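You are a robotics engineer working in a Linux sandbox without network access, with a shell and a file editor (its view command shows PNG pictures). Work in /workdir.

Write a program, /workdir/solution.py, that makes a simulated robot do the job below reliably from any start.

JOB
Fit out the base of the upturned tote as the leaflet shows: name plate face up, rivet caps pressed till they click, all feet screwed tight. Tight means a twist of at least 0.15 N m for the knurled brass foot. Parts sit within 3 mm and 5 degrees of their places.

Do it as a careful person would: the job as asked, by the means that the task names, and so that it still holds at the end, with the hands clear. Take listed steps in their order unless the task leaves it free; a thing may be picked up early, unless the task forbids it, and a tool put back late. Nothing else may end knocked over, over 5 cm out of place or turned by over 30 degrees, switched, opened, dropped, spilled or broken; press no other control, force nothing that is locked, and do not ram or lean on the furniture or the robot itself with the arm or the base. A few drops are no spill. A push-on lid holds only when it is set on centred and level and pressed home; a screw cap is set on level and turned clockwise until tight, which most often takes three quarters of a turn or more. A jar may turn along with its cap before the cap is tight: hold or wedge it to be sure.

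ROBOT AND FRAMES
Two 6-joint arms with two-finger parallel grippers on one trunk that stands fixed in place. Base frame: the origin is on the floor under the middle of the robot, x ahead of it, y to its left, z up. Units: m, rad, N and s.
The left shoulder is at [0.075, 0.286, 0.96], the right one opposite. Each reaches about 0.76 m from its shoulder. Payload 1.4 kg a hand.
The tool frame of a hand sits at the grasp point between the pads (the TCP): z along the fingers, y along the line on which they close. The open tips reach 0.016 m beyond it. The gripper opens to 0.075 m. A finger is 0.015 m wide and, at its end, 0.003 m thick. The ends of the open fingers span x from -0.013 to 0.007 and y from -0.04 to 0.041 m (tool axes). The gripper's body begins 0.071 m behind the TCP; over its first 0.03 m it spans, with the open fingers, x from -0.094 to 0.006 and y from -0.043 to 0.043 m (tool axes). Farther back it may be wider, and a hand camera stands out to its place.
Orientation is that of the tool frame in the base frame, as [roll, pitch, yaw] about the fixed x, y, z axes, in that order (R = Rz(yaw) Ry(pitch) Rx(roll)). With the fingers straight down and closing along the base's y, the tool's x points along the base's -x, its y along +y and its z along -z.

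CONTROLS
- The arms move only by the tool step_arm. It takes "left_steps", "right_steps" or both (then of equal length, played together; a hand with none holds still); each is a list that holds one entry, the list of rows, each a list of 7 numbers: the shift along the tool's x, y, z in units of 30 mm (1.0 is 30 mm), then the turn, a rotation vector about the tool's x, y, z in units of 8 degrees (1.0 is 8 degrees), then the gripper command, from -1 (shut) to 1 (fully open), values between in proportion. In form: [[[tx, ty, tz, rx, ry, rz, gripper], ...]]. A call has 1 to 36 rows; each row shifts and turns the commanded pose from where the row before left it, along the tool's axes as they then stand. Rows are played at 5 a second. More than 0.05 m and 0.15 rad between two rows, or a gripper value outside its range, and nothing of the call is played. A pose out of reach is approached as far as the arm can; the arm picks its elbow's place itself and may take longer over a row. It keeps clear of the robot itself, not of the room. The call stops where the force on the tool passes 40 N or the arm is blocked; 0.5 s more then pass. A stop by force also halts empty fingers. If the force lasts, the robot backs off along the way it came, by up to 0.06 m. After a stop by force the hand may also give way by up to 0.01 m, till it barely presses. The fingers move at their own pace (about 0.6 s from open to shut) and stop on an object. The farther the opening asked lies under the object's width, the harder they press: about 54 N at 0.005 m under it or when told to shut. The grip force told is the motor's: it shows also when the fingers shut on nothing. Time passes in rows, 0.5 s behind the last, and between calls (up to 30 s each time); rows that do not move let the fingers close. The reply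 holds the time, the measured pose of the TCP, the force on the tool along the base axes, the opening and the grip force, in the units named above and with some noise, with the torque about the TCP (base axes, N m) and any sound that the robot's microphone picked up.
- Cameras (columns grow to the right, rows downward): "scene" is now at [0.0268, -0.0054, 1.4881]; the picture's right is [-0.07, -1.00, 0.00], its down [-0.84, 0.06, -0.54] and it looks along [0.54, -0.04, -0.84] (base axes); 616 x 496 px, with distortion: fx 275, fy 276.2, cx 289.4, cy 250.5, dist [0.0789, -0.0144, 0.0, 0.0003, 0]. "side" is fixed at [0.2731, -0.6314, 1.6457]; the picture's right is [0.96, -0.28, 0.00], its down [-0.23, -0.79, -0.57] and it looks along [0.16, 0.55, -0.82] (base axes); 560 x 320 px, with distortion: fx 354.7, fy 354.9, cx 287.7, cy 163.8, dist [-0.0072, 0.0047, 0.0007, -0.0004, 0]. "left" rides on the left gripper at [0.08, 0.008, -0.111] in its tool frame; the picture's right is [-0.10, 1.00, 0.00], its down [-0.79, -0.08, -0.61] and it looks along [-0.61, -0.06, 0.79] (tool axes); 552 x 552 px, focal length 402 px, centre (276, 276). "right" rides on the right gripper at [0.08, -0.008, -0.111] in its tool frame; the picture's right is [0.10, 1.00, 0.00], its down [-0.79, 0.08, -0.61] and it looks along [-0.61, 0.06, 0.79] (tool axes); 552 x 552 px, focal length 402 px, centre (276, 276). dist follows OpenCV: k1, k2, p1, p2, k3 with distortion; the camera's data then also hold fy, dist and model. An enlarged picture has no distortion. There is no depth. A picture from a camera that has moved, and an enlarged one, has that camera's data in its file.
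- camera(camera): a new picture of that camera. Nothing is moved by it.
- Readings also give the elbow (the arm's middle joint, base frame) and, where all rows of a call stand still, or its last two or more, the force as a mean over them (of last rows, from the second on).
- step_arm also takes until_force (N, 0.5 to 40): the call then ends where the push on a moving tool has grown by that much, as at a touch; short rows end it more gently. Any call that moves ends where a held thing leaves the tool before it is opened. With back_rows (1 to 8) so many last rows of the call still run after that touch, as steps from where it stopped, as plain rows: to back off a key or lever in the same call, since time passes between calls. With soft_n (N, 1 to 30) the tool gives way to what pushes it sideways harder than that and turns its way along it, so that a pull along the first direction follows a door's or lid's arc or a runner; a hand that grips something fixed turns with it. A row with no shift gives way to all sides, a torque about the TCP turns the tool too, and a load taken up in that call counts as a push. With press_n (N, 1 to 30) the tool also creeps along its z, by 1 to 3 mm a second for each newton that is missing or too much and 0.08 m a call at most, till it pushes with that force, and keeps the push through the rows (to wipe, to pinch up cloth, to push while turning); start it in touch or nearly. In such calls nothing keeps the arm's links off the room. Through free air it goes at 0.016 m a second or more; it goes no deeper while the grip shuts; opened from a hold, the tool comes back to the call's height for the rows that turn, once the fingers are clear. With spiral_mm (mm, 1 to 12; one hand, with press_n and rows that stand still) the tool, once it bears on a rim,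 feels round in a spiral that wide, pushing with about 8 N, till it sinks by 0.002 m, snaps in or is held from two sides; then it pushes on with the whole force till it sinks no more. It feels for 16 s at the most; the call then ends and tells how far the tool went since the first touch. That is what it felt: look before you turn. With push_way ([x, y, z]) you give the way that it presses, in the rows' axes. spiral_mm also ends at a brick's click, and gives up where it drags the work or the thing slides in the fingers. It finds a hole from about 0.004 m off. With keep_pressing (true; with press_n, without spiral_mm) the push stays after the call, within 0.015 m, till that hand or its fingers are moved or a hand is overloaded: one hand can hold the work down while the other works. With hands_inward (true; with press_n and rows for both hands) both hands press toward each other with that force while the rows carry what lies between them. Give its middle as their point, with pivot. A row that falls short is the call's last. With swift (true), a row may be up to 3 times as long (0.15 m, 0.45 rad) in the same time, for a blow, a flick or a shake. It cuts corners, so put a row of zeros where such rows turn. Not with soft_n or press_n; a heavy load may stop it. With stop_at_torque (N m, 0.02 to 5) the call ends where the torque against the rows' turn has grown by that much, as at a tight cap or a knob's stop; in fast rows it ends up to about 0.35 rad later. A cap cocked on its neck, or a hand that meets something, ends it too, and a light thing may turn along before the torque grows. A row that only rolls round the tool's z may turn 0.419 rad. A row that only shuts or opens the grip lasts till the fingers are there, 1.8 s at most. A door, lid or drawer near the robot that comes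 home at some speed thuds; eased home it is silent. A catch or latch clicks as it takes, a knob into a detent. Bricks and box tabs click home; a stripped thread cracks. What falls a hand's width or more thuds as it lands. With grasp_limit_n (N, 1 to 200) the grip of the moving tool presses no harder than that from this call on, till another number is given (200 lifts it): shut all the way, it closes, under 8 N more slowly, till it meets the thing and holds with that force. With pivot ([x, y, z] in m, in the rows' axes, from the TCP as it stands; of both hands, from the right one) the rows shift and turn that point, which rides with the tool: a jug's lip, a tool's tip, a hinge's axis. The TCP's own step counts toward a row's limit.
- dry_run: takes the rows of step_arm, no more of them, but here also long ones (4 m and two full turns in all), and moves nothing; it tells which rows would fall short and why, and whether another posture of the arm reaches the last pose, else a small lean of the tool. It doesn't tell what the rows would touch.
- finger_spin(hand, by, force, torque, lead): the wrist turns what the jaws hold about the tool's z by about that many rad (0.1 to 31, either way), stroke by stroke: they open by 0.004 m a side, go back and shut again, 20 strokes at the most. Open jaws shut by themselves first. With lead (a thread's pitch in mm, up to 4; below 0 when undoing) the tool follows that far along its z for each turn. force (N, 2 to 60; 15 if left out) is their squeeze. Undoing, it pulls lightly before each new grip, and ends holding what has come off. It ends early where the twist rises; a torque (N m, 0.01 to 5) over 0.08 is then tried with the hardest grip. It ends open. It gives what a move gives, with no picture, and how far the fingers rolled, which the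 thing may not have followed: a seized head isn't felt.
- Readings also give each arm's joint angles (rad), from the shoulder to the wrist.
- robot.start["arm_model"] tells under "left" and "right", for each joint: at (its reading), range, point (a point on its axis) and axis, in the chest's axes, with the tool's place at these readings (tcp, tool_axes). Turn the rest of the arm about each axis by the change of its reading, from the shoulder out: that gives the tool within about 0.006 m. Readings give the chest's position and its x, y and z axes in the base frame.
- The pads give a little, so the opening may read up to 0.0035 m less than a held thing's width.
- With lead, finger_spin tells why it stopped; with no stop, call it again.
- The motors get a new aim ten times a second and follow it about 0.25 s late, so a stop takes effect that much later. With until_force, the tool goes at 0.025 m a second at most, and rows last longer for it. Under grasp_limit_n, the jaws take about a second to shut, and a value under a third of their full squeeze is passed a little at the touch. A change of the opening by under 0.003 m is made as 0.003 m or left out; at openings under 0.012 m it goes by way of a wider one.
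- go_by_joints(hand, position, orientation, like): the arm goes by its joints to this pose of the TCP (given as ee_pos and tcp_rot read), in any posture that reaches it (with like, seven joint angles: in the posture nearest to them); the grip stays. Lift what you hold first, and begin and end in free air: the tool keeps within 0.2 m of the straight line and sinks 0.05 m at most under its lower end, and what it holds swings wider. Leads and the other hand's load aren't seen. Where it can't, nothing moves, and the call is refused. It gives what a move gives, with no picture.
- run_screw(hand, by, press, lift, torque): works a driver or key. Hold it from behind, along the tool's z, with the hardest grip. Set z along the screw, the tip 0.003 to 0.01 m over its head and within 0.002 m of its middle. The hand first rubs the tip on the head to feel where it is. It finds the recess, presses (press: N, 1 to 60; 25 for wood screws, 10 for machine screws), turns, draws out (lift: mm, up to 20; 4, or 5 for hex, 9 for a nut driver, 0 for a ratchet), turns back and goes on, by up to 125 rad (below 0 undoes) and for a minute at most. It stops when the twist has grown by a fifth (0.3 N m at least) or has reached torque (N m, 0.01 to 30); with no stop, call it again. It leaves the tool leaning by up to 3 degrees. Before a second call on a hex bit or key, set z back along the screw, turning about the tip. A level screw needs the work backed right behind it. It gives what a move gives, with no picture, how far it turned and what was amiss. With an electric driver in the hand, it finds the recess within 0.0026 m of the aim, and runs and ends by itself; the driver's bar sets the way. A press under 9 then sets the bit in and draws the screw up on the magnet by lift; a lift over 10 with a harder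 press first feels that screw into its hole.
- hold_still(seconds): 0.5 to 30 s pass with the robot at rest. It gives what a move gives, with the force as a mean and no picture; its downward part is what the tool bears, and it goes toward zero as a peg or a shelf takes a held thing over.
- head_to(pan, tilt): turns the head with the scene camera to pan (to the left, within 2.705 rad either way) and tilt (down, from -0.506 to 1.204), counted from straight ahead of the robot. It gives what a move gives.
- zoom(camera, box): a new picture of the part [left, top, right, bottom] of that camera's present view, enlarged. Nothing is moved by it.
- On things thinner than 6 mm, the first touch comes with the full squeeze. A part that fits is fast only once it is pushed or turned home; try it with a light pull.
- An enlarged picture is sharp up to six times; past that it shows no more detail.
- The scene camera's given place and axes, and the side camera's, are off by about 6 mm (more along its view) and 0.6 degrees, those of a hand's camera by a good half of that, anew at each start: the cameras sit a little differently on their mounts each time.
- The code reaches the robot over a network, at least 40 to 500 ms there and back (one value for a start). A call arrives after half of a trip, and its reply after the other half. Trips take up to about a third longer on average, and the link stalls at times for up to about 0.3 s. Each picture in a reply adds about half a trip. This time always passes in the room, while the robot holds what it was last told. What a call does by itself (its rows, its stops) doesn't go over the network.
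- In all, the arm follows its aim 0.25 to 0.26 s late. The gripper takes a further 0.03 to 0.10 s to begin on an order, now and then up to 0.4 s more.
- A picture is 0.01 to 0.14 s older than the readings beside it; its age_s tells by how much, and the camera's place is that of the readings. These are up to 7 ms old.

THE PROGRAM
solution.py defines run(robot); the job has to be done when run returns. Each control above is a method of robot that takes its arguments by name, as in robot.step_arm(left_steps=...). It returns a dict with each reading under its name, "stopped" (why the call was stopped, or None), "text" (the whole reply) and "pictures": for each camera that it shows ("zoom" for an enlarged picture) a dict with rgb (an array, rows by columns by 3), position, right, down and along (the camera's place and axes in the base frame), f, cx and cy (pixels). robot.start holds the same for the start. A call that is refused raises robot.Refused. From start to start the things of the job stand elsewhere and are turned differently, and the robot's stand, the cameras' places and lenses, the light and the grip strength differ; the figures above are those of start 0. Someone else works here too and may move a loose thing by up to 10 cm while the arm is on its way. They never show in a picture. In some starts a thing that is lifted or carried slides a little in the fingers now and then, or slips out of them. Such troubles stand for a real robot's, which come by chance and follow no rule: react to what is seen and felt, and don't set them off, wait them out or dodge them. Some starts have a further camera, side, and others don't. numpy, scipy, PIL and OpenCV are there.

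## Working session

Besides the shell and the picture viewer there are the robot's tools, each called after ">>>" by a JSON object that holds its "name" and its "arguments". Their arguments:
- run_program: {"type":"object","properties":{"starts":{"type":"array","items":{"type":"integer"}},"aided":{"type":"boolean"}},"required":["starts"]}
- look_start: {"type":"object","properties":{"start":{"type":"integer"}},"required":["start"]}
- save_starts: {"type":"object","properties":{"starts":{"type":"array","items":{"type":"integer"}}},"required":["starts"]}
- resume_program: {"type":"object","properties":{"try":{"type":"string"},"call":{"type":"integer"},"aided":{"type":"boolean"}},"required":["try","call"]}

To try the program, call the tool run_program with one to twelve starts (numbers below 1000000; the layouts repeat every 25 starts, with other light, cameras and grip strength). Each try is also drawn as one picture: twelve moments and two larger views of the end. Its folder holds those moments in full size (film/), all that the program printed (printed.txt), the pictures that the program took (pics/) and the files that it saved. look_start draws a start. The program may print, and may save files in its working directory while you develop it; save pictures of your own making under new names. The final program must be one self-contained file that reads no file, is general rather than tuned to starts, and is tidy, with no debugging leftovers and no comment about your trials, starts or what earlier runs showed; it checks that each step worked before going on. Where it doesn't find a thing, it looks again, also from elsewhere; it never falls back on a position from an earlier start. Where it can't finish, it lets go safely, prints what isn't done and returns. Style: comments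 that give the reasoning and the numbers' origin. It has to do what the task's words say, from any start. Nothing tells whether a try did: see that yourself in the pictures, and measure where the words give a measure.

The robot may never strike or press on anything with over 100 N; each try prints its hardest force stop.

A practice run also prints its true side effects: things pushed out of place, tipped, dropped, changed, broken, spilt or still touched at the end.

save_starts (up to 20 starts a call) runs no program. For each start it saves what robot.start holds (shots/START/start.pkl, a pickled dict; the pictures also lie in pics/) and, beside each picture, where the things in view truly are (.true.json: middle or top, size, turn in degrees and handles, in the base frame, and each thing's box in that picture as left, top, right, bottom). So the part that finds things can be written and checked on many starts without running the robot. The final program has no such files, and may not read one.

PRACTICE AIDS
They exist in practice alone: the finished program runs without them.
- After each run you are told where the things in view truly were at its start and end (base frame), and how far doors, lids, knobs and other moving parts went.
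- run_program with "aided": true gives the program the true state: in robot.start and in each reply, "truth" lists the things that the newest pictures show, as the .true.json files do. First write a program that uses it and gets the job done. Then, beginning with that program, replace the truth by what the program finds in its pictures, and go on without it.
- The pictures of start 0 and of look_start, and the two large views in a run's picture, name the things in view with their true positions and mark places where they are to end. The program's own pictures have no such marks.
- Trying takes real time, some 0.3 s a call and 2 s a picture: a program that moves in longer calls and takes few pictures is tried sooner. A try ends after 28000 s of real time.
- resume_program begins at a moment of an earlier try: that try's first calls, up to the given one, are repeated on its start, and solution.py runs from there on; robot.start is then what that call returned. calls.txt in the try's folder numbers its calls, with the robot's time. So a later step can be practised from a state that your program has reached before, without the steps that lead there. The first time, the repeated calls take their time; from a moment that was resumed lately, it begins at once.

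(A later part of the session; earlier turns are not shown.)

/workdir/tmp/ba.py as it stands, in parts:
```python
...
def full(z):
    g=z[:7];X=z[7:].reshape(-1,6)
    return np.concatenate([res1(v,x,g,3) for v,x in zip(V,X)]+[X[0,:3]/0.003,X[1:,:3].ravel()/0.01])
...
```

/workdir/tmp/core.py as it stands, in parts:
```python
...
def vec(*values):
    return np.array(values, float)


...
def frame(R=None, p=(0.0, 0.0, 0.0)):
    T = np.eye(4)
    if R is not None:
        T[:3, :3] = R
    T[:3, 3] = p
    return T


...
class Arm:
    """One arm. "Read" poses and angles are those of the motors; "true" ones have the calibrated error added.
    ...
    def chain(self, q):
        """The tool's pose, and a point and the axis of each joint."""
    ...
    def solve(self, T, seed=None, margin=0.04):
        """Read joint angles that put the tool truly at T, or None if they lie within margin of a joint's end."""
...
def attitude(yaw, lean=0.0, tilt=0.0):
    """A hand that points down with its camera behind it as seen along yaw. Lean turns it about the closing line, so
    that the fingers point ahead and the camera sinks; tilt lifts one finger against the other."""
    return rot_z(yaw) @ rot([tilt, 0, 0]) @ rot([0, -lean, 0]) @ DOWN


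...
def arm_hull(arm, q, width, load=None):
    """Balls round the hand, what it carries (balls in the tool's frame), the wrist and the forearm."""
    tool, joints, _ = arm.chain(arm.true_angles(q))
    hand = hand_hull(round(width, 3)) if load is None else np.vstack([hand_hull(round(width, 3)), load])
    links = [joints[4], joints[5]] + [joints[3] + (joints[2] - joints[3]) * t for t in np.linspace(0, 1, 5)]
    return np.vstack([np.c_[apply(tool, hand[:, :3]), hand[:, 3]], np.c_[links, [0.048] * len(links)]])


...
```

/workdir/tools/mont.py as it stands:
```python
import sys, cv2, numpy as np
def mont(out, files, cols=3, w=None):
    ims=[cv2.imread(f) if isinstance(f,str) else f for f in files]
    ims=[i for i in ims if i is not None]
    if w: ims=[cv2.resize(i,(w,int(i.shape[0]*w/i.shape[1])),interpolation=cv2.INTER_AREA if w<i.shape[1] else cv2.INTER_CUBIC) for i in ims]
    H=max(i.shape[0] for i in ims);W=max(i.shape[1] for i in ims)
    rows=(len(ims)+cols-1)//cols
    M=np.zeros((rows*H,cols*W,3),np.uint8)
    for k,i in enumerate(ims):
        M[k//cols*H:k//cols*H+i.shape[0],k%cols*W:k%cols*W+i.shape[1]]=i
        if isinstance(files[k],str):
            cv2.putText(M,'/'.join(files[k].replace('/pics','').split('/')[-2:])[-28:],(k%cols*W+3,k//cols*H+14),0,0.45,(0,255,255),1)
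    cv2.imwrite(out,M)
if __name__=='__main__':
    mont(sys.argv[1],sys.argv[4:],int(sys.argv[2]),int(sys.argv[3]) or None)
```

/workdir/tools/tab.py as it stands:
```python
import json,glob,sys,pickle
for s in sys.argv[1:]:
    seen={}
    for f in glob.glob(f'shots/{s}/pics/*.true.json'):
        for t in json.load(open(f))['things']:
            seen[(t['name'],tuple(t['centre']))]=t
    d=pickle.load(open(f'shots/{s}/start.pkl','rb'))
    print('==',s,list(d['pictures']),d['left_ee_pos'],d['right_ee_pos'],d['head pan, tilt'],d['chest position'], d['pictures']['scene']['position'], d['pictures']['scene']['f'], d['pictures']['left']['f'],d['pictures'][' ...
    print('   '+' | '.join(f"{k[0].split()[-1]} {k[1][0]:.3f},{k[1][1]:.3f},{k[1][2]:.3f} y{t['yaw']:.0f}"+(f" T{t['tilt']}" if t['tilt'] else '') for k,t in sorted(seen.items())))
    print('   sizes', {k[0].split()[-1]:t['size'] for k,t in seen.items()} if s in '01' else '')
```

```bash
cd /workdir; cat src/g_parts.py dev/common.py; cat tmp/shape.py
```

```text
# ---------------------------------------------------------------------------------------------------------------
# The parts, and fitting their outlines to pictures
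# ---------------------------------------------------------------------------------------------------------------
def ring(radius, z, x=0.0, y=0.0, n=32):
    angles = np.arange(n) * 2 * np.pi / n
    return np.c_[x + radius * np.cos(angles), y + radius * np.sin(angles), np.full(n, z)]


class Kind:
    """A kind of part. Its frame lies in the middle of its underside, with x along its length."""

    def __init__(self, name, corners, rims, colour, spread, holes=()):
        self.name = name
        self.corners = np.vstack(corners)       # their convex hull is the part's shape
        self.half, self.height = self.corners[:, :2].max(0), self.corners[:, 2].max()
        self.rims = rims                        # circles (radius, z, x) that show while their face is toward the camera
        self.colour, self.spread = vec(*colour), vec(*spread)   # of (blue, yellow)
        self.holes = [vec(x, 0, 0) for x in holes]
        self.round = not holes

    def likeness(self, blue, yellow):
        d = (np.stack([blue, yellow], -1) - self.colour) / self.spread
        return 1 / (1 + (d ** 2).sum(-1) ** 2)


def slab(length, width, thickness, corner):
    return [ring(corner, z, sx * (length / 2 - corner), sy * (width / 2 - corner), 16)
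            for sx in (-1, 1) for sy in (-1, 1) for z in (0, thickness)]


def turned(*profile):
    return [ring(radius, z, n=48) for radius, z in profile]


FOOT = Kind("foot", turned((0.011, 0), (0.011, 0.010), (0.009, 0.0135), (0.005, 0.016)), [(0.004, 0, 0), (0.0108, 0, 0)],
            (-1.0, 0.19), (0.75, 0.14))
CAP = Kind("cap", turned((0.007, 0), (0.007, 0.008), (0.005, 0.010)), [(0.005, 0.010, 0), (0.0037, 0, 0), (0.007, 0, 0)],
           (0.0, 0.0), (0.2, 0.07))
PLATE = Kind("plate", slab(0.082, 0.024, 0.003, 0.005), [(0.0033, z, x) for x in (0.031, -0.031) for z in (0, 0.003)],
             (-0.9, 0.17), (0.55, 0.11), (0.031, -0.031))
RUNNER = Kind("runner", slab(0.204, 0.026, 0.005, 0.008), [(0.0037, z, x) for x in (0.086, -0.086) for z in (0, 0.005)],
              (-0.42, -0.11), (0.3, 0.07), (0.086, -0.086))


def finger_mask(view, M, width):
    """The pixels that the fingers and their rail hide. M: the tool in the camera."""
    mask = np.zeros(view.light.shape, np.uint8)
    balls = hand_hull(round(width, 3))
    solid = balls[(balls[:, 3] == 0) & (balls[:, 2] > -0.06), :3]
    for block in (solid[(solid[:, 1] > 0) & (solid[:, 2] > -0.05)], solid[(solid[:, 1] < 0) & (solid[:, 2] > -0.05)],
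                  solid[solid[:, 2] < -0.05]):
        cv2.fillConvexPoly(mask, cv2.convexHull(view.pixels(apply(M, block)).round().astype(np.int32)), 1)
    return cv2.dilate(mask, np.ones((int(view.f / 130) * 2 + 1,) * 2))


def outline(kind, view, C):
    """Points (part's frame) on the part's outline and round its holes, and the way out of the part in the picture."""
    loops = [kind.corners[cv2.convexHull(view.pixels(apply(C, kind.corners)).astype(np.float32), returnPoints=False)[:, 0]]]
    eye = inv(C)[:3, 3]
    loops += [ring(radius, z, x, n=48) for radius, z, x in kind.rims if unit(eye - (x, 0, z))[2] * (1 if z else -1) > 0.1]
    points, normals, rims = [], [], []
    for i, loop in enumerate(loops):
        loop = np.vstack([loop, loop[:1]])
        uv = view.pixels(apply(C, loop))
        steps = np.diff(uv, axis=0)
        length = np.r_[0, np.cumsum(np.linalg.norm(steps, axis=1) + 1e-9)]
        at = (np.arange(n := (24 if i else 48) if kind.round else (12 if i else 120)) + 0.5) / n * length[-1]
        k = np.searchsorted(length, at) - 1
        t = ((at - length[k]) / np.diff(length)[k])[:, None]
        depth = apply(C, loop)[:, 2:]
        t = t * depth[k] / (t * depth[k] + (1 - t) * depth[k + 1])      # even in the picture, not on the part
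        across = steps[k, ::-1] * (1, -1) / np.diff(length)[k, None]
        outward = np.sign(((uv[k] - uv.mean(0)) * across).sum(1, keepdims=True)) * (-1 if i else 1)
        points.append(loop[k] * (1 - t) + loop[k + 1] * t)
        normals.append(across * outward)
        rims.append(np.full(n, i > 0))
    return np.vstack(points), np.vstack(normals), np.concatenate(rims)


def edge_profiles(kind, view, uv, normals, rims, offsets):
    """How much each place along each normal looks like the part's edge; NaN where it is hidden."""
    grid = uv[:, None] + offsets[None, :, None] * normals[:, None]
    blur = max(1.0, view.f / 800)
    at = {d: [view.sample(image, grid + d * blur * normals[:, None]) for image in (view.blue, view.yellow, view.light)]
          for d in (-2, -0.7, 0.7, 2)}
    change = np.sqrt(sum((w * (a - b)) ** 2 for w, a, b in zip((1, 3, 1 if kind.round else 0.4), at[-0.7], at[0.7])))
    if not kind.round:                  # the round parts mirror their surroundings, so any sharp edge may be theirs
        leaving = kind.likeness(*at[-2][:2]) - kind.likeness(*at[2][:2])
        change *= np.clip(np.where(rims[:, None], np.maximum(leaving, 2 * (at[-2][2] - at[2][2])), leaving), 0, 1)
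    return change + view.sample(np.where(view.hidden, np.nan, 0).astype(np.float32), grid)


def fit_part(kind, view, T, doubt, reach=0.003):
    """Fits a part near the pose T. Doubt says how far each of shift and turn (part's axes) may be off, and reach how
    far to search. Returns the pose and the share of the visible outline that was found where it should be."""
    C0 = inv(view.T) @ T
    doubt, x, share = np.maximum(doubt, 1e-6), np.zeros(6), 0.0
    for stage, window in enumerate((reach, 0.0015, 0.0008, 0.0005)):
        C = C0 @ nudge(x)
        points, normals, rims = outline(kind, view, C)
        uv, scale = view.pixels(apply(C, points)), view.f / C[2, 3]
        window = max(window * scale, 2.0)
        offsets = np.linspace(-1.5, 1.5, 61) * window
        profiles = edge_profiles(kind, view, uv, normals, rims, offsets)
        shown = np.isfinite(profiles[:, 27:34]).all(1)
        profiles, expected = np.nan_to_num(profiles), np.zeros(len(uv))
        if stage == 0:                  # first the shift in the picture that suits the whole outline best
            shifts = np.array(list(itertools.product(np.linspace(-window, window, 31), repeat=2)))
            index = np.round(shifts @ normals.T / window * 20 + 30).astype(int)
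            soft = np.sqrt(cv2.GaussianBlur(profiles, (7, 1), 0))
            expected = normals @ shifts[soft[np.arange(len(uv)), index].sum(1).argmax()]
            window = max(0.4 * window, 2.0)
        weighted = profiles * np.exp(-0.5 * ((offsets - expected[:, None]) / window) ** 2)
        peak = weighted.argmax(1)
        crest = np.where(np.abs(offsets - offsets[peak, None]) < max(1.5, view.f / 600, 1.1 * (offsets[1] - offsets[0])), profiles, 0) ** 2
        found = (weighted.max(1) > 0.02) & shown
        if found.sum() < 10:
            return T, 0.0
        edges = uv + normals * (crest @ offsets / (crest.sum(1) + 1e-12))[:, None]
        noise = max(0.0001 * scale, 0.3, 0.15 * window * (stage < 2))

        def misses(x):
            return ((view.pixels(apply(C0 @ nudge(x), points)) - edges) * normals).sum(1)

        x = least_squares(lambda x: np.r_[np.arcsinh(misses(x)[found] / noise) / 2, x / doubt], x, x_scale=doubt, max_nfev=20).x
        share = float((found & (np.abs(misses(x)) < max(0.0004 * scale, 0.7))).sum() / max(shown.sum(), len(uv) / 3))
    view.dbg = edges[found], normals[found], rims[found]
    return T @ nudge(x), share
import pickle, time
np.set_printoptions(precision=4,suppress=True,linewidth=200)
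class Dev(Rig):
    def __init__(s,robot):
        if 'arm_model' not in robot.start:
            print('no arm model'); st=pickle.load(open('/workdir/shots/5/start.pkl','rb')); robot.start['arm_model']=st['arm_model']
        super().__init__(robot); s.log=[]; s.truth={}; s.off=s.all=None; s.things=list(robot.start.get('truth') or [])
    def look(s,camera,box=None,tag=''):
        r=s.robot.camera(camera=camera) if box is None else s.robot.zoom(camera=camera,box=[int(b) for b in box])
        pic=r['pictures'][camera if box is None else 'zoom']; view=View(pic); view.stance=None
        if camera in s.arms:
            arm=s.arms[camera]
            if arm.mount is None: arm.mount=inv(arm.read)@view.told
            view.stance=(arm,arm.error_map(arm.q,arm.way),arm.q,inv(arm.chain(arm.q)[0]))
        view.T=s.calibration.camera(view.stance,view.told)
        if camera in s.arms: view.hidden=finger_mask(view,inv(arm.camera_in_tool),arm.width)
        s.things=r.get('truth') or []
        s.log.append(dict(cam=camera,box=box,tag=tag,pic=pic,T=view.T,truth=s.things,tote=s.calibration.tote if s.calibration.places else None,
                          M=inv(arm.camera_in_tool) if camera in s.arms else None,tool=s.arms[camera].tool if camera in s.arms else None,width=s.arms[camera].width if camera in s.arms else None))
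        return view
    def find(s,name,near=None,things=None):
        L=[t for t in (things or s.things) if name in t['name']]
        if near is not None: L.sort(key=lambda t:norm(np.array(t['centre'])[:2]-near[:2]))
        return L[0] if L else None
    def say(s,arm,tag=''):
        ex=[l for l in s.reply['text'].split('\n') if not any(l.startswith(x) for x in('time','left_','right_','chest','head','left joints','right joints','stops so'))]
        T=arm.tool
        print(tag,s.reply['time'],T[:3,3],'z',T[:3,2].round(3),'yaw',round(np.degrees(np.arctan2(-T[0,1],T[1,1])),1),'F',arm.force,'T',arm.torque,'w',arm.width,arm.squeeze,ex)
    def boxes(s):
        T=s.calibration.tote
        return FENCE+[box(T,PLINTH_HALF,0.7,0.80),box(T,TOTE_HALF+(0.003,0.012),0.7,TOTE_Z+0.021),box(flat(0.5,0,0,0),(1,1),0.5,BOARD_Z)]
    def travel(s,arm,T,load=None,q=None):
        q=arm.solve(T) if q is None else q; assert q is not None,('no ik',T)
        path=plan_route(arm,q,s.boxes(),arm.jaw if arm.squeeze<3 else arm.width,load); assert path is not None,'no route'
        st=s.play(arm,[arm.chain(q)[0] for q in path])
        if st: s.say(arm,'TRAVEL STOPPED')
        if T is not None: s.settle(arm,T,0.002,2)
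    def settle(s,arm,T,tol=0.0004,rounds=8,point=(0,0,0)):
        for i in range(rounds):
            now=arm.tool
            if norm(apply(now,point)-apply(T,point))<tol and norm(rotvec(now[:3,:3].T@T[:3,:3]))<0.012: return i
            s.play(arm,line(now,T,0.02))
        return -1
    def grip(s,arm,w,**k):
        s.play(arm,[np.eye(4)]*3,[w,w],**k)
    def shift(s,arm,d,step=0.02,**k):
        return s.play(arm,line(arm.tool,shifted(arm.tool,d),step),**k)
    def see_tote(s,arm,rough=False,tag='cal'):
        v=s.look(arm.hand,tag=tag); cal=s.calibration
        r=fingertips(v,inv(arm.camera_in_tool),arm.width) if arm.squeeze<3 and arm.width>0.06 else None
        if r is not None: cal.tips.append((arm,arm.width,r))
        r=fit_seam(v,inv(v.T)@cal.tote,rough)
        if r is None: print('no seam'); return v
        cal.add_view(v,*r[:2]); cal.update(); v.T=cal.camera(v.stance,v.told); v.C=r[0]
        return v
    def park(s,arm):
        s.travel(arm,None,q=vec(0.2 if arm.hand=='left' else -0.6,-0.25,1.93,1.46,1.57,0.2 if arm.hand=='left' else -0.6))
    def calibrate(s,arm,n=6):
        T=s.calibration.tote; cands=[]
        for yaw in rad(np.arange(-150,151,15)):
            for lean in rad([-25,-10,5,20]):
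                for h in (0.06,0.10):
                    R=attitude(yaw,lean); al=R@vec(-0.55,0,0.83)
                    P=frame(R,T[:3,3]+al*h/al[2]); q=arm.solve(P,margin=0.1)
                    if q is not None and gap(arm_hull(arm,q,JAW_OPEN),s.boxes())>0.02: cands.append((q,P))
        Q=np.array([c[0] for c in cands]); pick=[int(np.argmin(np.abs(Q-arm.q).sum(1)))]
        while len(pick)<n: pick.append(int(np.argmax(np.min([np.linalg.norm((Q-Q[i])*(2,1,1,1,1.5,0.7),axis=1) for i in pick],0))))
        pick=pick[:1]+sorted(pick[1:],key=lambda i:Q[i,5])
        for k,i in enumerate(pick):
            s.travel(arm,cands[i][1]); s.see_tote(arm,k<4)
        print(arm.hand,len(cands),np.degrees(arm.error[:10]).round(2),(arm.error[10:13]*1000).round(1),np.degrees(arm.error[13:]).round(2),'place',s.calibration.places[-1],len(s.calibration.tips))
    def startup(s,hands):
        t=s.find('bag'); s.calibration.new_place(flat(*t['centre'][:2],TOTE_Z,rad(t['yaw'])))
        for a in s.arms.values(): s.park(a)
        v=s.look('scene'); s.all=s.things
        uv=v.project(s.calibration.tote[:3,3]); k=v.f*0.22
        v=s.look('scene',[uv[0]-k,uv[1]-k*.8,uv[0]+k,uv[1]+k*.8]); r=fit_seam(v,inv(v.T)@s.calibration.tote,True)
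        s.calibration.add_view(v,*r[:2]); s.calibration.update(); print('scene only',s.calibration.places[-1],t['centre'])
        for h in hands:
            s.calibrate(s.arms[h])
            if h!=hands[-1]: s.park(s.arms[h])
        s.off=s.calibration.tote@inv(flat(*t['centre'][:2],TOTE_Z,rad(t['yaw'])))
        print('off',unnudge(s.off))
    def save(s):
        pickle.dump(s.log,open('log.pkl','wb'))
        pickle.dump((s.arms,s.calibration,s.off,s.all),open('state.pkl','wb')) if False else None
        pickle.dump(dict(err={h:a.error for h,a in s.arms.items()},mount={h:a.mount for h,a in s.arms.items()},scene=s.calibration.scene,places=s.calibration.places,off=s.off,all=s.all),open('state.pkl','wb'))
    def restore(s,run):
        d=pickle.load(open(f'/workdir/runs/{run}/state.pkl','rb')); c=s.calibration
        for h,a in s.arms.items(): a.error=d['err'][h]; a.mount=d['mount'][h]
        c.scene=d['scene']; c.places=d['places']; c.guesses=[p.copy() for p in c.places]; s.off=d['off']; s.all=d['all']

def draw(kind,view,T,img=None,col=(0,255,0),k=1):
    img=cv2.resize(view.rgb[...,::-1],None,fx=k,fy=k,interpolation=cv2.INTER_CUBIC) if img is None else img
    C=inv(view.T)@T
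    for u,v in (view.pixels(apply(C,outline(kind,view,C)[0]))+0.5)*k-0.5: cv2.circle(img,(int(u*16),int(v*16)),10,col,-1,cv2.LINE_AA,4)
    return img
def crop(kind,view,T,img,k=1,size=330):
    uv=view.project(apply(T,kind.corners))*k; c=(uv.max(0)+uv.min(0))/2; h=max(np.ptp(uv,axis=0))*0.65
    return cv2.warpAffine(img,np.float32([[size/2/h,0,size/2-c[0]*size/2/h],[0,size/2/h,size/2-c[1]*size/2/h]]),(size,size),flags=cv2.INTER_CUBIC)
def tr(s,name,near=None):
    t=s.find(name,near); return (t['centre'],t['yaw'],t['tilt'],{k:v for k,v in t.items() if k not in('name','centre','yaw','tilt','size','box')}) if t else None
def in_hand(s,a,kind,G,doubt,tag):
    v=s.look(a.hand,tag=tag); tool=v.T@inv(a.camera_in_tool)
    P,sh=fit_part(kind,v,tool@G,doubt); G2=inv(tool)@P
    cv2.imwrite(f'{tag}.png',draw(kind,v,P,k=2)); print(tag,'in hand',unnudge(inv(G)@G2),sh); return G2,v
def hold(lean,back=0,offset=0,low=0.002,tilt=0):
    """tool in the part's frame; the lowest fingertip corner `low` over the underside"""
    R=attitude(np.pi*back,lean,tilt); corner=vec(0.007 if lean>0 else -0.006,0,TIP_Z)
    x=np.interp(abs(lean),(0,rad(15),rad(35)),(0,0.5,0.75))*corner[0]
    p=vec(offset,0,0)-R@vec(x,0,TIP_Z); p[2]=low-(R@corner)[2]
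    return frame(R,p)
def servo(s,a,kind,H,target,tol=0.0006,rounds=6):
    pts=[vec(0,0,0)] if kind.round else kind.holes
    for i in range(rounds):
        e=apply(a.tool@H,pts)-apply(target,pts)
        if np.linalg.norm(e[:,:2],axis=1).max()<tol and np.abs(e[:,2]).max()<0.0012: break
        s.play(a,line(a.tool,target@inv(H),0.02))
    e=apply(a.tool@H,pts)-apply(target,pts); print('servo',i,(e*1000).round(1).tolist())
def tote_from(s,v):
    T=s.calibration.tote; r=fit_seam(v,inv(v.T)@T,False)
    if r is None: print('no seam'); return T
    T2=v.T@r[0]; print('seam',(unnudge(inv(T)@T2)*1000).round(1),r[2]); return T2
def pick(s,a,kind,T,G,tag):
    """G: tool in part frame"""
    s.grip(a,2*kind.half[1]+0.014)
    up=frame(attitude(np.arctan2(-(T@G)[0,1],(T@G)[1,1])),T[:3,3]+(0,0,0.06))
    if a.solve(up) is not None:
        s.travel(a,up); v=s.look(a.hand,tag=tag)
        T,sh=fit_part(kind,v,T,vec(.01,.01,0.003,0,0,0.05*(not kind.round)),0.008); print('seen',T[:3,3],sh)
    s.travel(a,shifted(T@G,(0,0,0.025))); v=s.look(a.hand,tag=tag)
    T,sh=fit_part(kind,v,T,vec(.002,.002,0.002,0,0,0.01*(not kind.round)),0.004); print('seen',T[:3,3],sh); cv2.imwrite(tag+'_pre.png',draw(kind,v,T,k=2))
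    s.settle(a,shifted(T@G,(0,0,0.008)),0.001,3); s.settle(a,T@G,0.0008,5); s.say(a,'at')
    s.grip(a,0,grasp_limit_n=22); s.say(a,'grip'); H=inv(a.tool)@T
    s.shift(a,(0,0,0.04))
    return in_hand(s,a,kind,H,vec(.001,.002,.001,0.03,0.02,0.03*(not kind.round)),tag+'_in')[0]
import sys,pickle; sys.path.insert(0,'/workdir/tmp'); sys.path.insert(0,'/workdir/tools')
from core import *
from mont import mont
L=pickle.load(open('runs/017_start5/log.pkl','rb')); S=pickle.load(open('runs/012_start5/state.pkl','rb'))
ims=[]
def views(tag):
    out=[]
    for i,l in enumerate(L):
        if l['tag']==tag:
            f=View(L[i-1]['pic']); f.T=L[i-1]['T']; v=View(l['pic'])
            if tag=='cap2': v.T=l['T']
            else:
                r=fit_seam(f,inv(f.T)@l['tote'],False)
                if r[2].sum()<3: continue
                v.T=inv(r[0])@inv(f.told)@v.told
            out.append(v)
    return out
def shapefit(tag,make,p0,sp,T0,doubt,kind0,per=0.0002):
    V=views(tag); p=np.array(p0); T=T0
    for it in range(3):
        k=make(p); D=[]
        for v in V:
            P,sh=fit_part(k,v,T,doubt,0.004 if it==0 else 0.001); D.append(v.dbg)
            if it==2: ims.append(draw(k,v,P)); print(tag,(unnudge(inv(T)@P)*1000).round(2),sh)
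        def res(z):
            k=make(z[:len(p)]); x=z[len(p):len(p)+6]; R=[(z[:len(p)]-p0)/sp,x/doubt.clip(1e-6),z[len(p)+6:]/per]
            for j,(v,(e,n,rim)) in enumerate(zip(V,D)):
                C=frame(p=z[len(p)+6+3*j:][:3])@inv(v.T)@T@nudge(x); uv=v.pixels(apply(C,k.corners))
                r=(n@uv.T).max(1)-(n*e).sum(1)
                if rim.any():
                    rr=[(n@v.pixels(apply(C,ring(a,b,n=96))).T).min(1)-(n*e).sum(1) for a,b,_ in k.rims if (inv(C)[2,3]-b)*(1 if b else -1)>0]
                    rr=np.array(rr); r=np.where(rim,rr[np.abs(rr).argmin(0),np.arange(len(r))],r)
                R.append(np.arcsinh(r/0.7))
            return np.concatenate(R)
        z=least_squares(res,np.r_[p,np.zeros(6+3*len(V))],x_scale=1e-3).x; p=z[:len(p)]; T=T@nudge(z[len(p):len(p)+6])
    print(tag,(p*1000).round(2),'at',(T[:3,3]*1000).round(2),T[:3,2],np.std(res(z)))
stud=vec(0.086,0.037,0)
shapefit('foot',lambda p:Kind('f',turned((p[0],0),(p[0],p[1]),(p[2],p[3]),(p[4],p[5])),[],(0,0),(1,1)),[.011,.010,.009,.0135,.005,.016],0.002,flat(.086,.037,.005,0),vec(.002,.002,.002,0,0,0),FOOT)
mk=lambda p:Kind('f',turned((p[0],0),(p[0],p[1]),(p[2],p[3])),[(p[2],p[3],0),(p[4],0,0),(p[0],0,0)],(0,0),(1,1))
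T=inv(L[0]['tote'])@S['off']@flat(0.381,-0.169,0.8815,0); d=unit((T[:3,3]-POSTS[0])*(1,1,0)); T=frame(rot(np.cross(UP,d)*np.pi/2),T[:3,3]-d*0.005)
shapefit('cap',mk,[.007,.008,.005,.010,.0037],0.002,T,vec(.002,.002,.002,0.2,0.2,0),CAP)
shapefit('cap2',mk,[.007,.008,.005,.010,.0037],vec(1e-5,.002,.002,.002,.002),S['off']@flat(0.468,-0.43,BOARD_Z,0)@frame(p=(-0.003,-0.004,0)),vec(.004,.004,.002,0.01,0.01,0),CAP,0.001)
pin=lambda p:Kind('f',turned((p[0],0),(p[0],p[1]),(p[2],p[3])),[(p[2],p[3],0)],(0,0),(1,1))
shapefit('stud',pin,[.003,.011,.002,.0125],0.002,frame(p=STUDS[2]),vec(.001,.001,0,0,0,0),CAP)
shapefit('post',pin,[.0025,.007,.0015,.009],0.002,frame(p=POSTS[1]),vec(.001,.001,0,0,0,0),CAP)
mont('tmp/a.png',ims,6,260)
```

```bash
cd /workdir; sed -i 's/if r\[2\].sum()<3: continue/if r is None or r[2].sum()<3: print("noseam",tag,i); continue/' tmp/shape.py; python3 tools/build.py dev/common.py; cp solution.py tmp/core.py; python3 tmp/shape.py; cat dev/t5.py; cat tools/build.py
```

```text
noseam foot 1
noseam foot 11
foot [ 0.12  0.03  0.27  0.    0.   -0.  ] 0.9583333333333334
foot [ 0.45  0.25  0.22 -0.    0.   -0.  ] 1.0
foot [ 0.01 -0.07  0.11 -0.   -0.    0.  ] 1.0
foot [-0.25 -0.29 -0.47  0.   -0.   -0.  ] 1.0
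foot [11.1   9.59  9.26 12.99  5.38 15.64] at [85.88 37.26  5.17] [ 0. -0.  1.] 1.3311550118136477
noseam cap 17
noseam cap 21
def run(robot):
    s=Dev(robot); a=s.arms['right']; a.jaw=0.024
    s.restore('012_start5')
    try:
        s.grip(a,0.06); T=s.calibration.tote
        foot=min((apply(T,p) for p in STUDS),key=lambda p:norm(p-a.base))+(0,0,0.012)
        cap=apply(s.off,vec(0.381,-0.169,0.881))
        def zoom(p,half,tag):
            v=s.look('right',tag=tag+'_full'); uv=v.project(p); k=half*v.f/apply(inv(v.T),p)[2]
            if (uv-k).min()>0 and (uv+k).max()<552: s.look('right',[uv[0]-k,uv[1]-k,uv[0]+k,uv[1]+k],tag=tag)
        for name,p,half in (('foot',foot,0.02),('cap',cap,0.02),('stud',apply(T,STUDS[2]+(0,0,0.006)),0.02),('post',apply(T,POSTS[1]+(0,0,0.004)),0.02)):
            for yaw,lean in ((-60,0),(-20,25),(20,38),(20,-12),(60,15),(100,0))[:6 if name in('foot','cap') else 4]:
                R=attitude(rad(yaw),rad(lean)); al=R@vec(-0.55,0,0.83)
                P=frame(R,p-al*0.02); P[2,3]=max(P[2,3],TOTE_Z+0.042)
                q=a.solve(P)
                if q is None or gap(arm_hull(a,q,0.06),s.boxes())<0.002: print('skip',name,yaw,lean); continue
                s.travel(a,P); zoom(p,half,name)
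        p=apply(s.off,vec(0.468,-0.43,0.754))
        for yaw,lean in ((-60,0),(-20,25),(20,35),(20,0)):
            R=attitude(rad(yaw),rad(lean)); al=R@vec(-0.55,0,0.83); P=frame(R,p-al*0.02); P[2,3]=max(P[2,3],BOARD_Z+0.035)
            q=a.solve(P)
            if q is None or gap(arm_hull(a,q,0.06),s.boxes())<0.002: print('skip',yaw,lean); continue
            s.travel(a,P); zoom(p,0.02,'cap2')
    finally: s.save()
import glob,sys
src=''.join(open(f).read() for f in sorted(glob.glob('/workdir/src/*.py')))
open('/workdir/tmp/core.py','w').write(src)
if len(sys.argv)>1:
    src+='\n\n'+''.join(open(f).read() for f in sys.argv[1:])
open('/workdir/solution.py','w').write(src)Traceback (most recent call last):
  File "/workdir/tmp/shape.py", line 41, in <module>
    shapefit('cap',mk,[.007,.008,.005,.010,.0037],0.002,T,vec(.002,.002,.002,0.2,0.2,0),CAP)
    ~~~~~~~~^^^^^^^^^^^^^^^^^^^^^^^^^^^^^^^^^^^^^^^^^^^^^^^^^^^^^^^^^^^^^^^^^^^^^^^^^^^^^^^^
  File "/workdir/tmp/shape.py", line 35, in shapefit
    z=least_squares(res,np.r_[p,np.zeros(6+3*len(V))],x_scale=1e-3).x; p=z[:len(p)]; T=T@nudge(z[len(p):len(p)+6])
      ~~~~~~~~~~~~~^^^^^^^^^^^^^^^^^^^^^^^^^^^^^^^^^^^^^^^^^^^^^^^^
    return func(*args, **kwargs)
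    vector_fun = VectorFunction(
        fun_wrapped,
    ...<6 lines>...
        workers=workers
    )
    self._update_fun()
    ~~~~~~~~~~~~~~~~^^
    self.f = self.fun_wrapped(xp_copy(self.x))
             ~~~~~~~~~~~~~~~~^^^^^^^^^^^^^^^^^
    return np.atleast_1d(self.fun(x))
                         ~~~~~~~~^^^
    return self.f(x, *self.args, **self.kwargs)
           ~~~~~~^^^^^^^^^^^^^^^^^^^^^^^^^^^^^^
  File "/workdir/tmp/shape.py", line 32, in res
    rr=np.array(rr); r=np.where(rim,rr[np.abs(rr).argmin(0),np.arange(len(r))],r)
                                       ~~~~~~~~~~~~~~~~~^^^
ValueError: attempt to get argmin of an empty sequence
```

View /workdir/start0/pics/000_scene.png

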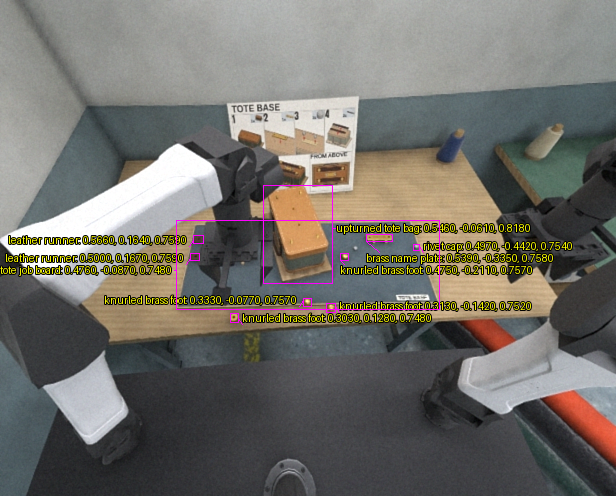

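```bash
cd /workdir; python3 - <<'E'
s=open('tmp/shape.py').read()
s=s.replace("rr=np.array(rr); r=np.where","rr=np.array(rr+[np.full(len(r),1e3)]); r=np.where")
open('tmp/shape.py','w').write(s)
E
python3 tmp/shape.py; for i in 0 1 2 3 4 5 6 7 8 9 10 11; do python3 tools/tab.py $i; done
```

```text
noseam foot 1
noseam foot 11
foot [ 0.12  0.03  0.27  0.    0.   -0.  ] 0.9583333333333334
foot [ 0.45  0.25  0.22 -0.    0.   -0.  ] 1.0
foot [ 0.01 -0.07  0.11 -0.   -0.    0.  ] 1.0
foot [-0.25 -0.29 -0.47  0.   -0.   -0.  ] 1.0
foot [11.1   9.59  9.26 12.99  5.38 15.64] at [85.88 37.26  5.17] [ 0. -0.  1.] 1.3311550118136477
noseam cap 17
noseam cap 21
cap [ 1.98  0.23 -0.27 37.25  5.23 -0.  ] 0.9375
cap [ 0.2  -0.03 -0.11 16.72  5.73  0.  ] 0.8958333333333334
cap [  0.64   1.    -0.57 -21.25 -32.81  -0.  ] 0.9479166666666666
cap [ 6.96  8.19  4.61 10.84  3.82] at [28.73 -3.46  6.51] [-0.9346 -0.3515  0.0549] 1.4612670905750715
cap2 [ 1.06  1.54  0.36 -1.85 -0.69 -0.  ] 0.9583333333333334
cap2 [-0.31  0.53 -0.24 -0.94  0.68  0.  ] 0.9861111111111112
cap2 [-0.73 -1.35 -0.38  1.06 -0.45  0.  ] 1.0
cap2 [-0.12 -0.67  0.35  0.88 -0.22 -0.  ] 1.0
cap2 [ 7.    7.5   5.01 10.07  3.7 ] at [ 476.03 -437.65  750.06] [0.0004 0.0112 0.9999] 0.7451652696596804
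stud [ 0.12  0.17  0.   -0.    0.   -0.  ] 0.9861111111111112
stud [-0.13  0.13  0.   -0.    0.    0.  ] 1.0
stud [-0.21 -0.23 -0.   -0.   -0.   -0.  ] 1.0
stud [ 3.02 11.19  2.04 12.79] at [-86.22  37.3    0.  ] [-0.  0.  1.] 0.7535406166033821
post [-0.13  0.01  0.    0.   -0.    0.  ] 1.0
post [ 0.01  0.04 -0.   -0.    0.    0.  ] 1.0
post [ 0.36  0.07 -0.    0.   -0.   -0.  ] 1.0
post [2.46 7.35 1.63 9.13] at [-31.29  -0.07  -0.  ] [ 0. -0.  1.] 0.48114738334210677
== 0 ['scene', 'right', 'left', 'side'] [0.2704, 0.0605, 1.0231] [0.2492, -0.479, 1.0227] [-0.075, 0.997] [-0.0002, 0.0002, 0.96] [ 0.0268 -0.0054  1.4881] 275.0 401.8 (552, 552, 3)
   plate 0.539,-0.335,0.758 y-93 | foot 0.303,0.128,0.748 y-172 T180 | foot 0.313,-0.142,0.752 y-161 T32 | foot 0.333,-0.077,0.757 y146 | foot 0.475,-0.211,0.757 y61 | runner 0.500,0.167,0.759 y-93 | runner 0.566,0.164,0.759 y-93 | cap 0.497,-0.442,0.754 y101 | cap 0.503,-0.250,0.754 y-39 | board 0.476,-0.087,0.748 y-93 | bag 0.546,-0.061,0.818 y11
   sizes {'bag': [0.27, 0.156, 0.138], 'runner': [0.204, 0.026, 0.005], 'plate': [0.082, 0.024, 0.003], 'cap': [0.014, 0.013, 0.01], 'foot': [0.022, 0.021, 0.016], 'board': [0.74, 0.3, 0.017]}
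== 1 ['scene', 'right', 'left', 'side'] [0.254, 0.4741, 1.022] [0.2699, -0.451, 1.022] [-0.031, 1.141] [-0.0, 0.0001, 0.9599] [ 0.0165 -0.002   1.4782] 240.7 401.8 (552, 552, 3)
   plate 0.515,-0.312,0.758 y-92 | foot 0.367,0.242,0.757 y178 | foot 0.418,-0.277,0.757 y162 | foot 0.585,-0.091,0.757 y-144 | foot 0.597,0.247,0.757 y71 | runner 0.473,0.190,0.759 y-92 | runner 0.539,0.188,0.759 y-92 | cap 0.475,-0.408,0.754 y-85 | bag 0.470,-0.085,0.818 y-92
   sizes {'bag': [0.27, 0.156, 0.138], 'runner': [0.204, 0.026, 0.005], 'plate': [0.082, 0.024, 0.003], 'cap': [0.014, 0.013, 0.01], 'foot': [0.022, 0.021, 0.016]}
== 2 ['scene', 'right', 'left', 'side'] [0.3083, 0.3008, 1.0235] [0.3128, -0.2376, 1.0235] [-0.134, 1.014] [-0.0, -0.0, 0.9599] [ 0.0253 -0.0097  1.4868] 296.8 401.8 (552, 552, 3)
   plate 0.550,-0.295,0.758 y-90 | foot 0.351,0.236,0.757 y-50 | foot 0.364,-0.366,0.757 y62 | foot 0.368,-0.228,0.757 y-77 | foot 0.647,-0.082,0.748 y-162 | runner 0.487,0.205,0.759 y-90 | runner 0.553,0.205,0.759 y-90 | cap 0.484,-0.370,0.754 y-94 | cap 0.617,-0.237,0.754 y95 | board 0.475,-0.050,0.748 y-90 | bag 0.495,-0.070,0.818 y-90
   sizes 
== 3 ['scene', 'right', 'left', 'side'] [0.2587, 0.09, 1.0232] [0.2548, -0.4727, 1.0235] [0.082, 1.009] [0.0001, -0.0001, 0.96] [0.0261 0.0059 1.4873] 234.6 401.8 (552, 552, 3)
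   plate 0.550,-0.245,0.758 y-90 | foot 0.369,0.101,0.757 y141 | foot 0.457,-0.320,0.757 y70 | foot 0.611,-0.103,0.757 y162 | foot 0.641,0.024,0.748 y110 | runner 0.487,0.255,0.759 y-90 | runner 0.553,0.255,0.759 y-90 | cap 0.356,-0.127,0.754 y13 | cap 0.533,-0.307,0.754 y-165 | board 0.475,0.000,0.748 y-90 | bag 0.495,-0.020,0.818 y-90
   sizes 
== 4 ['scene', 'right', 'left', 'side'] [0.2772, 0.4403, 1.0216] [0.2868, -0.1714, 1.0234] [-0.328, 1.089] [-0.0001, -0.0, 0.96] [ 0.0169 -0.0215  1.4816] 236.8 401.8 (552, 552, 3)
   plate 0.505,-0.343,0.758 y-91 | foot 0.324,-0.345,0.757 y179 | foot 0.332,-0.286,0.757 y-16 | foot 0.581,0.131,0.757 y20 | foot 0.610,-0.049,0.748 y121 T180 | runner 0.447,0.158,0.759 y-91 | runner 0.513,0.157,0.759 y-91 | cap 0.428,-0.454,0.754 y-19 | board 0.432,-0.097,0.748 y-91 | bag 0.452,-0.117,0.818 y-91
   sizes 
== 5 ['scene', 'right', 'left', 'side'] [0.3023, 0.2984, 1.0231] [0.277, -0.2794, 1.0239] [-0.168, 1.087] [0.0001, 0.0001, 0.96] [ 0.0197 -0.0111  1.4817] 296.1 401.8 (552, 552, 3)
   plate 0.458,-0.329,0.758 y-91 | foot 0.240,-0.130,0.757 y177 | foot 0.270,-0.287,0.757 y-133 | foot 0.304,0.047,0.757 y173 | foot 0.553,0.015,0.752 y167 T31 | runner 0.407,0.172,0.759 y-91 | runner 0.473,0.171,0.759 y-91 | cap 0.314,-0.414,0.754 y-35 | cap 0.464,-0.429,0.754 y8 | board 0.389,-0.082,0.748 y-91 | bag 0.404,-0.175,0.818 y178
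   sizes 
== 6 ['scene', 'right', 'left', 'side'] [0.2667, 0.0752, 1.0241] [0.3016, -0.1425, 1.0233] [-0.209, 1.082] [0.0, 0.0, 0.96] [ 0.0196 -0.014   1.4821] 226.9 401.8 (552, 552, 3)
   plate 0.458,-0.295,0.758 y-95 | foot 0.288,-0.364,0.757 y-153 | foot 0.293,0.272,0.757 y9 | foot 0.300,0.144,0.757 y-100 | foot 0.549,-0.019,0.757 y49 | runner 0.438,0.208,0.759 y-95 | runner 0.504,0.203,0.759 y-95 | cap 0.277,-0.255,0.754 y58 | cap 0.373,-0.359,0.754 y152 | board 0.404,-0.045,0.748 y-95 | bag 0.422,-0.066,0.818 y-95
   sizes 
== 7 ['scene', 'right', 'left', 'side'] [0.2732, 0.4468, 1.0224] [0.2998, -0.147, 1.0244] [0.009, 1.201] [-0.0, -0.0, 0.9598] [1.2000e-02 6.0000e-04 1.4747e+00] 244.0 401.8 (552, 552, 3)
   plate 0.434,-0.266,0.758 y-94 | foot 0.246,0.026,0.757 y-91 | foot 0.342,-0.246,0.757 y112 | foot 0.485,-0.334,0.757 y18 | foot 0.534,0.239,0.757 y-89 | runner 0.406,0.237,0.759 y-94 | runner 0.472,0.233,0.759 y-94 | cap 0.378,-0.265,0.754 y1 | cap 0.400,-0.202,0.754 y-107 | board 0.377,-0.016,0.748 y-94 | bag 0.431,-0.071,0.818 y-169
   sizes 
== 8 ['scene', 'right', 'left', 'side'] [0.3051, 0.2998, 1.0234] [0.3199, -0.2669, 1.0243] [-0.269, 1.072] [-0.0002, -0.0001, 0.9598] [ 0.0194 -0.018   1.4828] 225.5 401.8 (552, 552, 3)
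   plate 0.557,-0.357,0.758 y-90 | foot 0.361,0.099,0.757 y2 | foot 0.380,-0.396,0.757 y153 | foot 0.383,0.217,0.757 y-112 | foot 0.615,-0.399,0.757 y111 | runner 0.495,0.144,0.759 y-90 | runner 0.561,0.143,0.759 y-90 | cap 0.361,-0.446,0.754 y-35 | cap 0.483,-0.420,0.754 y-152 | board 0.482,-0.111,0.748 y-90 | bag 0.556,-0.138,0.818 y-32
   sizes 
== 9 ['scene', 'right', 'left', 'side'] [0.2714, 0.4489, 1.0207] [0.2994, -0.1469, 1.0236] [-0.23, 1.105] [0.0001, -0.0001, 0.96] [ 0.0177 -0.0149  1.4806] 279.3 401.8 (552, 552, 3)
   plate 0.490,-0.338,0.758 y-93 | foot 0.392,0.253,0.757 y6 | foot 0.418,-0.272,0.757 y76 | foot 0.561,-0.229,0.757 y84 | foot 0.590,-0.010,0.752 y126 T36 | runner 0.450,0.164,0.759 y-93 | runner 0.516,0.161,0.759 y-93 | cap 0.444,-0.376,0.754 y124 | cap 0.598,-0.101,0.745 y158 T180 | board 0.426,-0.090,0.748 y-93 | bag 0.445,-0.111,0.818 y-93
   sizes 
== 10 ['scene', 'right', 'left', 'side'] [0.2532, 0.103, 1.0235] [0.2961, -0.1526, 1.023] [0.005, 1.131] [-0.0, 0.0001, 0.9602] [1.7500e-02 3.0000e-04 1.4789e+00] 256.6 401.8 (552, 552, 3)
   plate 0.450,-0.295,0.758 y-90 | foot 0.266,-0.193,0.757 y160 | foot 0.340,0.283,0.757 y45 | foot 0.520,0.035,0.757 y148 | foot 0.544,-0.090,0.748 y-11 | runner 0.387,0.205,0.759 y-90 | runner 0.453,0.205,0.759 y-90 | cap 0.203,-0.222,0.745 y79 T180 | cap 0.467,-0.387,0.754 y170 | board 0.375,-0.050,0.748 y-90 | leaflet 0.696,-0.063,0.873 y-93 | bag 0.395,-0.070,0.818 y-90
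   sizes 
== 11 ['scene', 'right', 'left', 'side'] [0.3061, 0.3009, 1.023] [0.2132, -0.5061, 1.0236] [-0.342, 0.972] [0.0, -0.0002, 0.96] [ 0.0243 -0.0251  1.4899] 255.2 401.8 (552, 552, 3)
   plate 0.562,-0.371,0.758 y-89 | foot 0.391,0.111,0.757 y-94 | foot 0.411,0.187,0.757 y78 | foot 0.463,-0.473,0.757 y132 | foot 0.600,-0.374,0.757 y-2 | runner 0.492,0.127,0.759 y-89 | runner 0.558,0.128,0.759 y-89 | cap 0.309,-0.366,0.745 y-145 | cap 0.549,-0.478,0.754 y-2 | bag 0.510,-0.168,0.818 y82
   sizes 
```

```bash
cd /workdir; cat > tmp/q.py <<'E'
import sys,pickle,time; sys.path.insert(0,'/workdir/tmp')
from core import *
st=pickle.load(open('shots/5/start.pkl','rb'))
a=Arm(st,'right')
T,P,A=a.chain(np.zeros(6)); print(T,P,A,a.limits,sep='\n')
T,P,A=a.chain(vec(0,np.pi/2,np.pi/2,0,np.pi/2,0)); print(T,P,A,sep='\n')
t=time.time()
for i in range(100): q=a.solve(frame(attitude(0.2,0.3),(0.5,-0.1,0.88)))
print(q,(time.time()-t)/100)
t=time.time()
for i in range(100): q2=a.solve(frame(attitude(0.2,0.3),(0.7,-0.1,0.88)))
print(q2,(time.time()-t)/100)
t=time.time()
for i in range(100): h=arm_hull(a,q,0.03)
print(h.shape,(time.time()-t)/100)
E
python3 tmp/q.py; cat tools/tab.py; python3 -c "
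import json;d=json.load(open('/workdir/shots/9/pics/'+sorted(__import__('os').listdir('/workdir/shots/9/pics'))[0])) if 0 else None
import glob;print(glob.glob('/workdir/shots/9/*')+glob.glob('/workdir/shots/9/pics/*'))"
```

```text
[[ 1.     -0.0001  0.0001  0.064 ]
 [-0.0001 -0.0001  1.     -0.1336]
 [-0.0001 -1.     -0.0001  1.5429]
 [ 0.      0.      0.      1.    ]]
[[ 0.0601 -0.2999  0.9191]
 [ 0.0801 -0.2999  0.96  ]
 [ 0.0801 -0.2999  1.224 ]
 [ 0.0201 -0.2999  1.469 ]
 [-0.0194 -0.2999  1.5429]
 [ 0.02   -0.2645  1.5429]]
[[ 0.      0.      1.    ]
 [ 0.      1.      0.    ]
 [ 0.      1.      0.    ]
 [ 0.      1.      0.    ]
 [ 1.     -0.      0.    ]
 [ 0.0001  1.     -0.0001]]
[[-2.5831 -1.5359  0.45   -1.5359  0.0349 -2.0595]
 [ 3.0194  2.0595  3.0543  1.5359  3.1067  2.0595]]
[[-1.      0.0001 -0.      0.3601]
 [ 0.0001  1.      0.0001 -0.2999]
 [ 0.      0.0001 -1.      0.4747]
 [ 0.      0.      0.      1.    ]]
[[ 0.0601 -0.2999  0.9191]
 [ 0.0801 -0.2999  0.96  ]
 [ 0.344  -0.2999  0.96  ]
 [ 0.404  -0.2999  0.715 ]
 [ 0.4435 -0.2999  0.6411]
 [ 0.4041 -0.2999  0.6057]]
[[ 0.      0.      1.    ]
 [ 0.      1.      0.    ]
 [ 0.      1.      0.    ]
 [ 0.      1.      0.    ]
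 [-1.      0.     -0.    ]
 [-0.      0.0001 -1.    ]]
[0.43   0.766  1.1258 0.9303 1.6383 0.2199] 0.0008407759666442871
None 0.0012244772911071777
(180, 4) 0.00018096208572387695
import json,glob,sys,pickle
for s in sys.argv[1:]:
    seen={}
    for f in glob.glob(f'shots/{s}/pics/*.true.json'):
        for t in json.load(open(f))['things']:
            seen[(t['name'],tuple(t['centre']))]=t
    d=pickle.load(open(f'shots/{s}/start.pkl','rb'))
    print('==',s,list(d['pictures']),d['left_ee_pos'],d['right_ee_pos'],d['head pan, tilt'],d['chest position'], d['pictures']['scene']['position'], d['pictures']['scene']['f'], d['pictures']['left']['f'],d['pictures']['left']['rgb'].shape)
    print('   '+' | '.join(f"{k[0].split()[-1]} {k[1][0]:.3f},{k[1][1]:.3f},{k[1][2]:.3f} y{t['yaw']:.0f}"+(f" T{t['tilt']}" if t['tilt'] else '') for k,t in sorted(seen.items())))
    print('   sizes', {k[0].split()[-1]:t['size'] for k,t in seen.items()} if s in '01' else '')
['/workdir/shots/9/start.pkl', '/workdir/shots/9/pics', '/workdir/shots/9/pics/000_scene.png', '/workdir/shots/9/pics/000_left.json', '/workdir/shots/9/pics/000_left.png', '/workdir/shots/9/pics/000_side.true.json', '/workdir/shots/9/pics/000_scene.json', '/workdir/shots/9/pics/000_scene.true.json', '/workdir/shots/9/pics/000_right.true.json', '/workdir/shots/9/pics/000_right.png', '/workdir/shots/9/pics/000_left.true.json', '/workdir/shots/9/pics/000_side.json', '/workdir/shots/9/pics/000_right.json', '/workdir/shots/9/pics/000_side.png']
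```

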